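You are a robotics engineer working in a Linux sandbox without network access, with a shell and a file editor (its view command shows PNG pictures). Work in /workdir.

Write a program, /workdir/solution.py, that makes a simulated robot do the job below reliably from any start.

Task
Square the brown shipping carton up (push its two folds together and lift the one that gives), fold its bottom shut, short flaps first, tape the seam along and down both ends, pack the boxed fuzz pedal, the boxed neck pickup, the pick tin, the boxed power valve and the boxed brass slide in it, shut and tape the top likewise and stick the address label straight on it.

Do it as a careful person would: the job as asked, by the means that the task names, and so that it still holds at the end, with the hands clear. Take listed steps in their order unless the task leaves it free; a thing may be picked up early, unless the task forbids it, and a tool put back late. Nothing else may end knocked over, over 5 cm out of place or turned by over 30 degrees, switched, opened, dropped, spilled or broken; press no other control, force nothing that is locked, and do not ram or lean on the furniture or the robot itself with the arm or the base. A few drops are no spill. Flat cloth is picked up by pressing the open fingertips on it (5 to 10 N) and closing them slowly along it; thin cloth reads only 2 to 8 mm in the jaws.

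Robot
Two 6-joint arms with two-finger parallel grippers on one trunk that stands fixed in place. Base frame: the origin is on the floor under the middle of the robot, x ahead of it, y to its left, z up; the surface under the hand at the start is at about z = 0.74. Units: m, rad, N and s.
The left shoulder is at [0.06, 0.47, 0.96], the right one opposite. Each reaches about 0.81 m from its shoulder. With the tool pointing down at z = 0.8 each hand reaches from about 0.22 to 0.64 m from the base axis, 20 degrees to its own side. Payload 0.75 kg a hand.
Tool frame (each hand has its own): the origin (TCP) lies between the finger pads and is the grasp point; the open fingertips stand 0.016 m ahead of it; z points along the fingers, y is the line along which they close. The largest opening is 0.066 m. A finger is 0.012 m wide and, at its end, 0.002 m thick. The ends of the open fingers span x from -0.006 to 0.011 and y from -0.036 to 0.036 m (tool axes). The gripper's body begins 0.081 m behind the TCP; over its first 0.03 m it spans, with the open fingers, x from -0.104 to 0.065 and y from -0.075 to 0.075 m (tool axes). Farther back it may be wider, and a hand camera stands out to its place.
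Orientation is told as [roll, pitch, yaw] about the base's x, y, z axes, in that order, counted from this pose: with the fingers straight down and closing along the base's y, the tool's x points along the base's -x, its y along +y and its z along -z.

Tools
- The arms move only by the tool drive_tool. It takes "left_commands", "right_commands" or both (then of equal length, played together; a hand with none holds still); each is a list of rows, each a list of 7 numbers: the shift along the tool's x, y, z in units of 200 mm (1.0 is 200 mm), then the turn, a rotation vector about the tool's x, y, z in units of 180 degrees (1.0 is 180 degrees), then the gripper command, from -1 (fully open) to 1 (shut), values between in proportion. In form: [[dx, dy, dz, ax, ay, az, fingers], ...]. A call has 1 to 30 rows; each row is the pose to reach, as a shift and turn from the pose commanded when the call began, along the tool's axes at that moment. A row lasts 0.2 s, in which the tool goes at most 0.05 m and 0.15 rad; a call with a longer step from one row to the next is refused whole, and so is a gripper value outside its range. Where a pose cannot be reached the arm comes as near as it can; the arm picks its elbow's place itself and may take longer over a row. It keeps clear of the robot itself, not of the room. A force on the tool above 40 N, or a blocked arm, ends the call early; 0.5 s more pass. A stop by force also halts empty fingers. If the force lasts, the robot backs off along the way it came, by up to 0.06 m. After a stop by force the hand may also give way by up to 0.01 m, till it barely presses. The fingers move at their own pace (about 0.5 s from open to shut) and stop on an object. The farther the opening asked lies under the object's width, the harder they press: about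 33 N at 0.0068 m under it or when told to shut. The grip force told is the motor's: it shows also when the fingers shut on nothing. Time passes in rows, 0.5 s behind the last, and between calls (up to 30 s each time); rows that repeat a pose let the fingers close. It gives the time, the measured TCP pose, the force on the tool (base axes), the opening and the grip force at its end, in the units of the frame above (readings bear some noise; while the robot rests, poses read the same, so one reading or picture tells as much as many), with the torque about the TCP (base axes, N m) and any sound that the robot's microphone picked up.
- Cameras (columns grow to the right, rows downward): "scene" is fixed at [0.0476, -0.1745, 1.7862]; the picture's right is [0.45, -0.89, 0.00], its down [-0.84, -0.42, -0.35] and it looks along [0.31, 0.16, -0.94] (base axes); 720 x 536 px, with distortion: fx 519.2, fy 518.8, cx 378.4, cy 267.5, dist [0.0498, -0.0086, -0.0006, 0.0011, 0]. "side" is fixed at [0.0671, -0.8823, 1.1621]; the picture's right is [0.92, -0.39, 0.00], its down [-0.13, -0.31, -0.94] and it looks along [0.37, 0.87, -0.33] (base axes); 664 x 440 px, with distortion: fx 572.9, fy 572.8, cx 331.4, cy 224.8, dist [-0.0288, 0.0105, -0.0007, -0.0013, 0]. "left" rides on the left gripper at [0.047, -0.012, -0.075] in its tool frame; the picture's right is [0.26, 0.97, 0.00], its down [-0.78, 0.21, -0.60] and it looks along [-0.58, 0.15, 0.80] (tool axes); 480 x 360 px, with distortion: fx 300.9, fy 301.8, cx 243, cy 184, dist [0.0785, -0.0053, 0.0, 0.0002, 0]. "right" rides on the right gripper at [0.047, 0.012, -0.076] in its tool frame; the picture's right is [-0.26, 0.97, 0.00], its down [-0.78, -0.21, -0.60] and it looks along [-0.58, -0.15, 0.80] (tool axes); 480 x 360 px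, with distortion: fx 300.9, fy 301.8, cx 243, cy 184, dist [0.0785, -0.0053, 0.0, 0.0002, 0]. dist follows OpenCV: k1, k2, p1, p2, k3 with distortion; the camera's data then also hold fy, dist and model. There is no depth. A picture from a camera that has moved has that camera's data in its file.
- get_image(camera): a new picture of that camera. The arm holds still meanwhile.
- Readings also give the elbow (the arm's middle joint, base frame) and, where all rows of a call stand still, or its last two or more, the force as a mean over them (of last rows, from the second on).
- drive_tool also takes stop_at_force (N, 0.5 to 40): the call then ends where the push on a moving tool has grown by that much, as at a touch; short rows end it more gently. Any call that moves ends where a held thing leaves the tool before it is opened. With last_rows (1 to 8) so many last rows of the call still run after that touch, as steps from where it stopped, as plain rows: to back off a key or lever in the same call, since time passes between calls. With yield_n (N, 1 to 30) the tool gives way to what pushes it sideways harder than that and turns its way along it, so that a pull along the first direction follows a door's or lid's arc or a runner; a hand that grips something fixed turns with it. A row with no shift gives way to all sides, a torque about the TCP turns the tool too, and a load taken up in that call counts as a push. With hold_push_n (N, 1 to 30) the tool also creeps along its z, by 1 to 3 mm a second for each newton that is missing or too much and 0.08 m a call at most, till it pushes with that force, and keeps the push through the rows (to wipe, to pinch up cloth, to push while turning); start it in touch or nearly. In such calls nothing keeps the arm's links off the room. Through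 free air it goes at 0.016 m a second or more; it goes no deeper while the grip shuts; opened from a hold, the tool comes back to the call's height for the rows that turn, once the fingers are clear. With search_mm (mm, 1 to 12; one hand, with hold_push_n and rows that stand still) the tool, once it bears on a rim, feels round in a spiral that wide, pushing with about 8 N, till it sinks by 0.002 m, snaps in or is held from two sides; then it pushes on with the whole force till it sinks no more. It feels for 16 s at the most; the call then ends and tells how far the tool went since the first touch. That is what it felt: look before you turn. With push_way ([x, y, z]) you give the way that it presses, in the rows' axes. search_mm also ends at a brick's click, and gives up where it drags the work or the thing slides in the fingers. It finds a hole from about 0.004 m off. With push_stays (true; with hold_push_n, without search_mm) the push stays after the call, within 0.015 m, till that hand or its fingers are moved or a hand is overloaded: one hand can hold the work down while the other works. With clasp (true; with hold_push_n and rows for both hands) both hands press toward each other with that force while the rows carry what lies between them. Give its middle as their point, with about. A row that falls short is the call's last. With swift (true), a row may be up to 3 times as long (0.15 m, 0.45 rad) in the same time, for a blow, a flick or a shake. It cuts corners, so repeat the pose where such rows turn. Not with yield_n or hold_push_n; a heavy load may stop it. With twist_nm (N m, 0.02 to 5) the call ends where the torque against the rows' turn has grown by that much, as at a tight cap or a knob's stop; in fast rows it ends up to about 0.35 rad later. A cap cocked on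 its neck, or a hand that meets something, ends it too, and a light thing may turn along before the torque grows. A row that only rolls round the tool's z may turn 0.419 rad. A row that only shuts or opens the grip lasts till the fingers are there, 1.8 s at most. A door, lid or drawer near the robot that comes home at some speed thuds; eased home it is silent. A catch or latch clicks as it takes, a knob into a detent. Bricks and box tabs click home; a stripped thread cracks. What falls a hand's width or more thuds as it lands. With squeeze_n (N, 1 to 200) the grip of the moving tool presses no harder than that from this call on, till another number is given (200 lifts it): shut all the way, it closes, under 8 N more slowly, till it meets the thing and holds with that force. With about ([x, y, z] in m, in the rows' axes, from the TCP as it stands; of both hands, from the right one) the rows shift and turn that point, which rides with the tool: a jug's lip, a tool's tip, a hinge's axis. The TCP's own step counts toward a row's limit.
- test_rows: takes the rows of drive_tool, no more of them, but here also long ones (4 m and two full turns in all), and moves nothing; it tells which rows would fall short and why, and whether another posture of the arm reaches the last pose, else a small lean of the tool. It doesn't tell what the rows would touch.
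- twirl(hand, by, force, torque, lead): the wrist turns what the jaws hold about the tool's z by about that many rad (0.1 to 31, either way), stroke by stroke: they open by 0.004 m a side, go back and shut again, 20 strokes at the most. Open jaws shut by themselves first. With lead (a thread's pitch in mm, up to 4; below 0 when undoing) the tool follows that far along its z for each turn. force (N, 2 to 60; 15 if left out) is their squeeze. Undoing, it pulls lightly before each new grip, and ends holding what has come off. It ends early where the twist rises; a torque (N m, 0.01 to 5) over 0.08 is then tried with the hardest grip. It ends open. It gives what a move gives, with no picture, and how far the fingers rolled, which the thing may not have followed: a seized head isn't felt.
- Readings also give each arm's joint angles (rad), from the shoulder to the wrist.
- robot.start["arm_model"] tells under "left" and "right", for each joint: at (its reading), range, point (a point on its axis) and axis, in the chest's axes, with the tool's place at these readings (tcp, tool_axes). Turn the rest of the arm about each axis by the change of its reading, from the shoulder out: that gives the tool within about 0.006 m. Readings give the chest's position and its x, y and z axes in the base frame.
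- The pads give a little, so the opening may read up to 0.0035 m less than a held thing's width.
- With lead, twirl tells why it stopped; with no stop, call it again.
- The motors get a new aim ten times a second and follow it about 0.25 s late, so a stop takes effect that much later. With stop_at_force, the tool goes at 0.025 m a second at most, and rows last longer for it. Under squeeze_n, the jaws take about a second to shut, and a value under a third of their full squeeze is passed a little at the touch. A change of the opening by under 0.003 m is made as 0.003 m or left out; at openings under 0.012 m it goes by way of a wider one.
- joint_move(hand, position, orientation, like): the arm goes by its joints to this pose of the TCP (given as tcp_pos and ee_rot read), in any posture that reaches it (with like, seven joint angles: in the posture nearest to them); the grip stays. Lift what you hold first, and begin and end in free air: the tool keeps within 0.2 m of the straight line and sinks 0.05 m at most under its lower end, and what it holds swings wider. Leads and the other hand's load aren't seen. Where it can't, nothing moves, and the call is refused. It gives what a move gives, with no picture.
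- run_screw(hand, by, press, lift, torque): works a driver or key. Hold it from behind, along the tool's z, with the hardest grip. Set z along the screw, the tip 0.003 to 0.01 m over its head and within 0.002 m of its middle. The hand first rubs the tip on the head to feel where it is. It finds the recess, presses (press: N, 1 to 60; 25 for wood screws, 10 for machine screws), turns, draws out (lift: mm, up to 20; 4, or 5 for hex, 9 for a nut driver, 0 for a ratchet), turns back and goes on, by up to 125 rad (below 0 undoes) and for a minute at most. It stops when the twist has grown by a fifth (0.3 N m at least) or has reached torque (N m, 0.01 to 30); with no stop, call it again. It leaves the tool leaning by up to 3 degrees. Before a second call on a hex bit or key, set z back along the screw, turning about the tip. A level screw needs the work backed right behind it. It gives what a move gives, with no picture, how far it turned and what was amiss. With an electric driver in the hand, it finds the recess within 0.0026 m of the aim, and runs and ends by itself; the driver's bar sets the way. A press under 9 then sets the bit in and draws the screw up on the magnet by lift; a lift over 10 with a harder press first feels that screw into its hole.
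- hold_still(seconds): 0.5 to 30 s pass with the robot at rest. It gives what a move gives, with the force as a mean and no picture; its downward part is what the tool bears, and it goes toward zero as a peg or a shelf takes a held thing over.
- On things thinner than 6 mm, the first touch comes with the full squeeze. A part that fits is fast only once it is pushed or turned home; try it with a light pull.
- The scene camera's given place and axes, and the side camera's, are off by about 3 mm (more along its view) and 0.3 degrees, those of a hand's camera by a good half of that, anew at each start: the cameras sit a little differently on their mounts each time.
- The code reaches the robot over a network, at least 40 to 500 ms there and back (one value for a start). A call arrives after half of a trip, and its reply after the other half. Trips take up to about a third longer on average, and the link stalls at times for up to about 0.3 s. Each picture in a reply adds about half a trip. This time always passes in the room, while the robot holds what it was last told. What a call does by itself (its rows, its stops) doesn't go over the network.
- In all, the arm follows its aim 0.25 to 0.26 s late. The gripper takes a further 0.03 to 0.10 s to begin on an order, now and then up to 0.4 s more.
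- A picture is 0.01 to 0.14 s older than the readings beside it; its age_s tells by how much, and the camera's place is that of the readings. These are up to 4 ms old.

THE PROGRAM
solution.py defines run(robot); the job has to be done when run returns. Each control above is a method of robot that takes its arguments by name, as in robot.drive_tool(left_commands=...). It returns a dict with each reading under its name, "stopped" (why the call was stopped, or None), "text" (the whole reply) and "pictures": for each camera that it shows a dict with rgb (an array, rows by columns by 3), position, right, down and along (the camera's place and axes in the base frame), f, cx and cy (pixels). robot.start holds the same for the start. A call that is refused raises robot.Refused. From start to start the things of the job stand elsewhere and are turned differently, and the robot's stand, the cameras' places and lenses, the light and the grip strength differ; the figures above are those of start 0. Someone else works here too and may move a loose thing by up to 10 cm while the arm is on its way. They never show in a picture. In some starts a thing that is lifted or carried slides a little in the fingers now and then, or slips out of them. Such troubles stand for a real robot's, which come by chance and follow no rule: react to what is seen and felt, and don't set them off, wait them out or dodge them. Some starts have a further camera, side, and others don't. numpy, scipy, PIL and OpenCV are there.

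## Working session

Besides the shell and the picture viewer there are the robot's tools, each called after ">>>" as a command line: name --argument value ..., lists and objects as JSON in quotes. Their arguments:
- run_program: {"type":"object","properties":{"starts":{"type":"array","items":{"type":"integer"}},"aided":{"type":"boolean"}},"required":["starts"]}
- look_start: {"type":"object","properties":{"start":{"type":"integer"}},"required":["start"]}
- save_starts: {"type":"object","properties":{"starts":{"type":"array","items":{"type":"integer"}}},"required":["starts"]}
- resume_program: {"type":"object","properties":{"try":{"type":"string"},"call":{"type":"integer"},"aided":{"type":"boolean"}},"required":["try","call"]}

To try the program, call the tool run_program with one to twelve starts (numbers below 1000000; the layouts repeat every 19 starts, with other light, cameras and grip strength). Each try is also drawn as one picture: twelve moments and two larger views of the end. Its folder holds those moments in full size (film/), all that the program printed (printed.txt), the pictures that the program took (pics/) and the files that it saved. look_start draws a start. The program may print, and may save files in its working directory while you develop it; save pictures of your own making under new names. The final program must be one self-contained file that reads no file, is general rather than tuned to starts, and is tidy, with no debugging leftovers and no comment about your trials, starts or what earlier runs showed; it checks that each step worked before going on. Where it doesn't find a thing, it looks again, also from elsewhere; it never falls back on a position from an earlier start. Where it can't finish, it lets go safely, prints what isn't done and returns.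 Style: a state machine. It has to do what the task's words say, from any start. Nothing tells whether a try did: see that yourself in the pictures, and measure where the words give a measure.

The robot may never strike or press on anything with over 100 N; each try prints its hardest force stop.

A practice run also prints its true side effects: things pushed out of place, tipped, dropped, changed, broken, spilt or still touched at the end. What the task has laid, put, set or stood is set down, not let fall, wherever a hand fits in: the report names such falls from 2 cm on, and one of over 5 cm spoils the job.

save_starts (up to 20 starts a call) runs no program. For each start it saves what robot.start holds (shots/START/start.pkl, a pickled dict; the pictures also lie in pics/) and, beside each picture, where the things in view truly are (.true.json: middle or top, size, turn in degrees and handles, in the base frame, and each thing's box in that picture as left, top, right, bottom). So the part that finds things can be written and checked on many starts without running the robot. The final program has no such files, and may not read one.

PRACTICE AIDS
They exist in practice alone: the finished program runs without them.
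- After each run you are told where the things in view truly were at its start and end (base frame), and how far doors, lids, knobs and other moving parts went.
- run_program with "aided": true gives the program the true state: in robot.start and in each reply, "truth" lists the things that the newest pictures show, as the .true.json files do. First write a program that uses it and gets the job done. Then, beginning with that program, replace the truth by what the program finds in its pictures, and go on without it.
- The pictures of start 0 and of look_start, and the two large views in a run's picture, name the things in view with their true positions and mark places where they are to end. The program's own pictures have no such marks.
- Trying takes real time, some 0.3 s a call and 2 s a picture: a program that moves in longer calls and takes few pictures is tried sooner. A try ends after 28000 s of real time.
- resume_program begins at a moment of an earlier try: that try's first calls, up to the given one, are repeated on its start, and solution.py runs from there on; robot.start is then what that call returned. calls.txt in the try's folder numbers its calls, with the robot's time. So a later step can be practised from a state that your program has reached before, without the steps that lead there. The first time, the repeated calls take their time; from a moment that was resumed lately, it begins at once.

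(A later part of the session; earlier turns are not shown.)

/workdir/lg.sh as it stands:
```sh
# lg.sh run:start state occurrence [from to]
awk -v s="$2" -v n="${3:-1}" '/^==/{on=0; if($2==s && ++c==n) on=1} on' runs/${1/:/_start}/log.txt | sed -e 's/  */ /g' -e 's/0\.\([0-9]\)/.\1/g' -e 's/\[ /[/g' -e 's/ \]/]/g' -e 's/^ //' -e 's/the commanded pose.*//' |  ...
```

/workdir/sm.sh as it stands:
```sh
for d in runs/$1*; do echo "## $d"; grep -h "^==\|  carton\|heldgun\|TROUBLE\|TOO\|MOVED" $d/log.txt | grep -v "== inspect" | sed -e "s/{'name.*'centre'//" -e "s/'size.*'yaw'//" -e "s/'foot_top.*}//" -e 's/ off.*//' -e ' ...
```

```bash
cd /workdir; bash sm.sh 078
```

```text
## runs/078_start1
|survey: tube [ .405 -.044] 25 2 |centre: tube [ .353 -.038] 2 2 |square: tube [ .357 -.077] 2 78 |stand_up: bottom [.38 .001] 0 88 |fold_short: bottom [ .377 -.003] -5 89 [45 0 87 86.]|fold_long: bottom [ .376 -.011] -9 89 [52 45 88 87.]|turn_to_tape: bottom [ .384 -.003] 64 89 [52 44 88 87.]|tape: heldgun tilt 88 exp 90 | centre [4 4 2.] handle [-90 -14 2.] droop -.5 twist 1.7 gap .0210 bottom [ .382 -.004] 65 89 [90 90 90 90.]|turn_back: bottom [ .383 -.001] 3 89 [90 90 90 90.]|lay_down: side [.42 .009] -10 89 |set_upright: top [.332 .042] -1 91 [ 1 1 0 -0.]|spread: top [.333 .04 ] -2 91 [-34 -37 0 -0.]|pack: top [.331 .038] -2 91 [-34 -37 0 -0.]|pack: top [.33 .04] -3 91 [-34 -37 0 -0.]|pack: top [.34 .04] -4 91 [-34 -37 0 -0.]|pack: top [.34 .04] -4 91 [-34 -37 0 -0.]|pack: top [.344 .04 ] -5 91 [-34 -37 0 -0.]|fold_short: top [.406 .073] -8 91 [ 4 -37 53 62.]|true_up: top [.333 .034] -4 91 [ 4 -29 53 62.]|fold_short:TROUBLE stopped in row 4 (right hand): the force on the tool passed its limit at 40 N (the readings are from after the stop); the commanded pose is now the measured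 one [('fold_short', 965), ('move', 929)]
## runs/078_start13
|survey: tube [ .444 -.083] 2 2 |centre: tube [ .347 -.084] -2 2 |square: tube [ .345 -.12 ] -2 78 |stand_up: tube [ .442 -.024] 1 68 |square: tube [ .448 -.015] -2 84 |stand_up: bottom [ .382 -.035] -1 91 [1 0 0 1.]|fold_short: bottom [ .39 -.036] -5 90 [46 0 87 86.]|fold_long: bottom [ .385 -.042] -11 89 [52 45 87 87.]|turn_to_tape: bottom [ .38 -.036] 65 89 [52 44 87 87.]|tape: heldgun tilt 89 exp 89 | centre [ 5 1 -2.] handle [-89 -16 0.] droop 1.1 twist 1.1 gap .0217TROUBLE the tape does not take [('tape', 1076), ('lay', 1065)]
## runs/078_start16
|survey: tube [.288 .056] 17 2 |centre: tube [.322 .067] 2 2 |square:TROUBLE stopped in row 3 (left hand): the force on the tool passed its limit at 45 N (the readings are from after the stop); the commanded pose is now the measured one [('square', 834), ('both', 396)]
## runs/078_start17
|survey: tube [.41 .108] 0 2 |centre: tube [.349 .116] 1 2 |square: tube [.346 .085] 0 78 |stand_up: bottom [.372 .045] 0 89 |fold_short: bottom [.367 .038] -3 87 [45 0 88 84.]|fold_long: bottom [.358 .031] -9 87 [52 44 89 88.]|turn_to_tape: bottom [.376 .043] 64 87 [52 44 89 88.]|tape: heldgun tilt 92 exp 90 | centre [-6 -4 -4.] handle [-100 -21 0.] droop 2.2 twist 1.5 gap .0218TROUBLE the tape does not take [('tape', 1076), ('lay', 1065)]
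## runs/078_start2
|survey: tube [ .353 -.092] 13 2 |centre: tube [ .336 -.087] 3 2 |centre: tube [ .331 -.086] 1 2 |square: tube [ .331 -.126] 1 78 |stand_up: bottom [ .385 -.035] 18 66 |true_up: bottom [ .377 -.029] -15 89 |true_up: bottom [ .376 -.035] -1 80 |true_up: bottom [ .381 -.033] -3 88 |fold_short: bottom [ .408 -.036] 0 89 [21 -1 84 79.]|true_up: bottom [ .379 -.038] 0 89 [20 -1 84 78.]|fold_short: bottom [ .386 -.042] -8 88 [46 -1 88 85.]|fold_long: bottom [ .384 -.048] -13 87 [52 44 89 88.]|turn_to_tape: bottom [ .38 -.039] 65 87 [52 43 89 88.]|tape: heldgun tilt 92 exp 89 | centre [-1 -1 1.] handle [-93 -19 6.] droop 3.3 twist 11.1 gap .0218TROUBLE the tape does not take [('tape', 1085), ('lay', 1065)]
## runs/078_start4
|survey: tube [.494 .006] 5 2 |centre: tube [.407 .014] -1 2 |centre: tube [.398 .015] -1 2 |square: tube [ .395 -.022] 0 78 |stand_up: bottom [ .421 -.001] 1 88 |fold_short: bottom [ .432 -.006] -7 89 [43 -0 87 85.]|fold_long: bottom [ .43 -.014] -11 88 [52 45 88 88.]|turn_to_tape: bottom [ .425 -.003] 66 88 [52 44 88 88.]|tape: heldgun tilt 92 exp 90 | centre [-5 4 -8.] handle [-99 -13 -4.] droop 2.6 twist 1.4 gap .0218TROUBLE the tape does not take [('tape', 1076), ('lay', 1065)]
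## runs/078_start5
|survey: tube [.364 .046] 16 2 |centre: tube [.333 .063] 1 2 |square: tube [.33 .022] 0 78 |stand_up: bottom [.379 .003] 2 87 |fold_short: bottom [ .393 -.002] -9 88 [45 -1 88 84.]|fold_long: bottom [ .39 -.01] -12 87 [53 44 89 88.]|turn_to_tape: bottom [ .385 -.001] 66 87 [53 44 89 88.]|tape: heldgun tilt 91 exp 90 | centre [-10 8 -8.] handle [-104 -9 -5.] droop 1.9 twist 1.5 gap .0219TROUBLE the tape does not take [('tape', 1076), ('lay', 1065)]
## runs/078_start9
|survey: tube [ .342 -.081] 11 2 |centre: tube [ .333 -.042] 2 2 |centre: tube [ .331 -.036] 0 2 |square: tube [ .328 -.079] -1 79 |stand_up: bottom [ .39 -.004] 15 73 |true_up: bottom [.384 .005] -6 89 |fold_short: bottom [ .382 -.005] -12 90 [47 -0 86 86.]|true_up: bottom [ .375 -.006] 2 87 [46 -0 88 84.]|fold_long: bottom [ .368 -.014] -3 87 [53 45 89 88.]|turn_to_tape: bottom [ .378 -.006] 65 87 [53 45 89 88.]|tape: heldgun tilt 90 exp 89 | centre [ 7 -3 3.] handle [-85 -20 6.] droop 1.8 twist 1.8 gap .0217TROUBLE the tape does not take [('tape', 1076), ('lay', 1065)]
```

```bash
cd /workdir
for s in 4 9 13 17 5 1; do echo "# $s"; bash lg.sh 078:$s tape 1 | grep -A9 heldgun | grep "lay\|tape:1074" | cut -d' ' -f4- | head -8; done; echo "# 2"; bash lg.sh 078:2 tape 1 | grep -A29 heldgun | grep "lay" | cut -d' ' -f4-
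```

```text
# 4
r[.581 -.049 1.057] e[1 -2 1] F[1 0 -2] g.0218 
r[.563 -.039 1.054] e[1 0 -2] F[12 1 -6] g.0221 
r[.557 -.036 1.056] e[2 0 -1] F[13 1 -5] g.0228 
r[.547 -.029 1.061] e[-1 3 -4] F[12 2 -7] g.0236 
r[.54 -.029 1.05] e[-1 1 3] F[7 -2 0] g.0241 
r[.532 -.022 1.051] e[-1 4 -5] F[13 1 -8] g.0255 
not take [('tape', 1076), ('lay', 1065)]
# 9
r[.535 -.055 1.056] e[3 -3 -1] F[1 0 -2] g.0217 
r[.519 -.047 1.053] e[5 -2 -4] F[10 -1 -7] g.0218 
r[.515 -.044 1.053] e[4 -1 -4] F[11 0 -7] g.0223 
r[.506 -.039 1.06] e[0 2 -6] F[10 0 -8] g.0235 
r[.5 -.037 1.046] e[1 0 -1] F[6 -3 -1] g.0238 
r[.49 -.03 1.05] e[-1 4 -7] F[11 0 -8] g.0253 
not take [('tape', 1076), ('lay', 1065)]
# 13
r[.535 -.081 1.053] e[1 1 -4] F[0 0 -1] g.0217 
r[.518 -.073 1.051] e[2 1 -6] F[10 0 -6] g.0220 
r[.512 -.07 1.051] e[0 2 -5] F[10 0 -7] g.0226 
r[.502 -.065 1.058] e[-2 4 -7] F[11 0 -8] g.0238 
r[.495 -.064 1.046] e[-2 1 -2] F[6 -2 -1] g.0241 
r[.487 -.058 1.049] e[-3 4 -8] F[10 -1 -8] g.0258 
not take [('tape', 1076), ('lay', 1065)]
# 17
r[.53 -.007 1.056] e[1 -1 0] F[1 0 -2] g.0218 
r[.507 .006 1.056] e[-4 4 -1] F[9 3 -6] g.0231 
r[.5 .011 1.056] e[-5 5 -1] F[10 2 -5] g.0241 
r[.491 .017 1.063] e[-6 7 -3] F[8 3 -7] g.0252 
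r[.486 .018 1.051] e[-4 5 4] F[5 -2 0] g.0257 
r[.479 .021 1.052] e[-3 4 -5] F[11 3 -9] g.0270 
not take [('tape', 1076), ('lay', 1065)]
# 5
r[.542 -.045 1.054] e[1 0 -3] F[1 1 -2] g.0219 
r[.525 -.036 1.05] e[3 1 -6] F[11 1 -7] g.0221 rip 
r[.52 -.035 1.079] e[2 -1 -8] F[4 -2 -9] g.0224 
r[.516 -.034 1.081] e[4 -2 -5] F[13 0 -6] g.0227 
r[.506 -.029 1.098] e[0 1 2] F[8 0 -2] g.0234 
r[.503 -.029 1.1] e[4 -3 23] F[8 -3 8] g.0235 
r[.497 -.027 1.101] e[3 -3 15] F[10 -2 0] g.0242 
not take [('tape', 1076), ('lay', 1065)]
# 1
r[.539 -.053 1.054] e[2 -1 -2] F[1 0 -1] g.0210 
r[.521 -.043 1.052] e[1 1 -4] F[10 1 -6] g.0211 
r[.515 -.041 1.053] e[2 0 -4] F[12 1 -6] g.0219 
r[.507 -.035 1.06] e[1 2 -5] F[11 2 -7] g.0230 rip 
r[.501 -.035 1.081] e[2 -1 -6] F[6 -2 -8] g.0230 rip 
r[.481 -.024 1.125] e[0 1 9] F[2 1 9] g.0208 rip 
r[.444 -.007 1.125] e[-2 1 0] F[4 3 3] g.0208 rip 
r[.409 .011 1.125] e[-2 1 0] F[4 4 2] g.0208 rip 
# 2
r[.518 -.078 1.051] e[2 -1 -6] F[10 0 -6] g.0218 rip 
r[.514 -.077 1.08] e[2 -1 -6] F[6 -2 -8] g.0223 rip 
r[.475 -.057 1.119] e[-3 3 3] F[1 -1 7] g.0217 
r[.474 -.056 1.118] e[-3 4 0] F[1 0 1] g.0217 
r[.468 -.055 1.119] e[-1 1 0] F[4 1 6] g.0217 rip 
r[.44 -.042 1.119] e[-3 1 0] F[5 2 3] g.0217 rip 
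r[.404 -.024 1.119] e[-3 3 0] F[4 3 2] g.0217 rip 
r[.368 -.01 1.118] e[-4 1 0] F[3 3 3] g.0217 rip 
r[.267 .039 1.101] e[-2 1 -2] F[2 0 7] g.0217 
r[.265 .039 1.101] e[-4 2 -1] F[1 0 8] g.0217 
r[.259 .044 1.099] e[-2 2 -3] F[2 -4 6] g.0218 
r[.266 .041 1.1] e[-11 7 0] F[0 3 8] g.0220 
r[.265 .041 1.099] e[-4 3 0] F[1 1 8] g.0221 
not take [('tape', 1085), ('lay', 1065)]
```

```bash
cd /workdir && ls && wc -l src/*.py exp/aid.py
```

```text
an1.py
an2.py
an3.py
an4.py
build.py
cal1.pkl
cal11.pkl
crop.py
dry.py
ed.py
exp
f2.pkl
g2.pkl
kin.py
last.sh
layouts.pkl
lg.sh
lib.py
mont.py
off.py
old
pics
runs
s1.pkl
shots
sm.sh
solution.py
src
start0
t1.pkl
t1.py
t10a.pkl
t10b.pkl
t10c.pkl
t13a.pkl
t13b.pkl
t2.py
t3.py
t4.py
t8a.pkl
tools.py
tr.py
u1a.pkl
u1b.pkl
u2a.pkl
u2b.pkl
v
vis.py
   97 src/a_geom.py
  307 src/b_arm.py
   76 src/c_view.py
   89 src/d_calib.py
   18 src/e_things.py
    5 src/f_sight.py
  104 src/g_poses.py
  497 src/h_job.py
    7 src/i_run.py
  119 exp/aid.py
 1319 total
```

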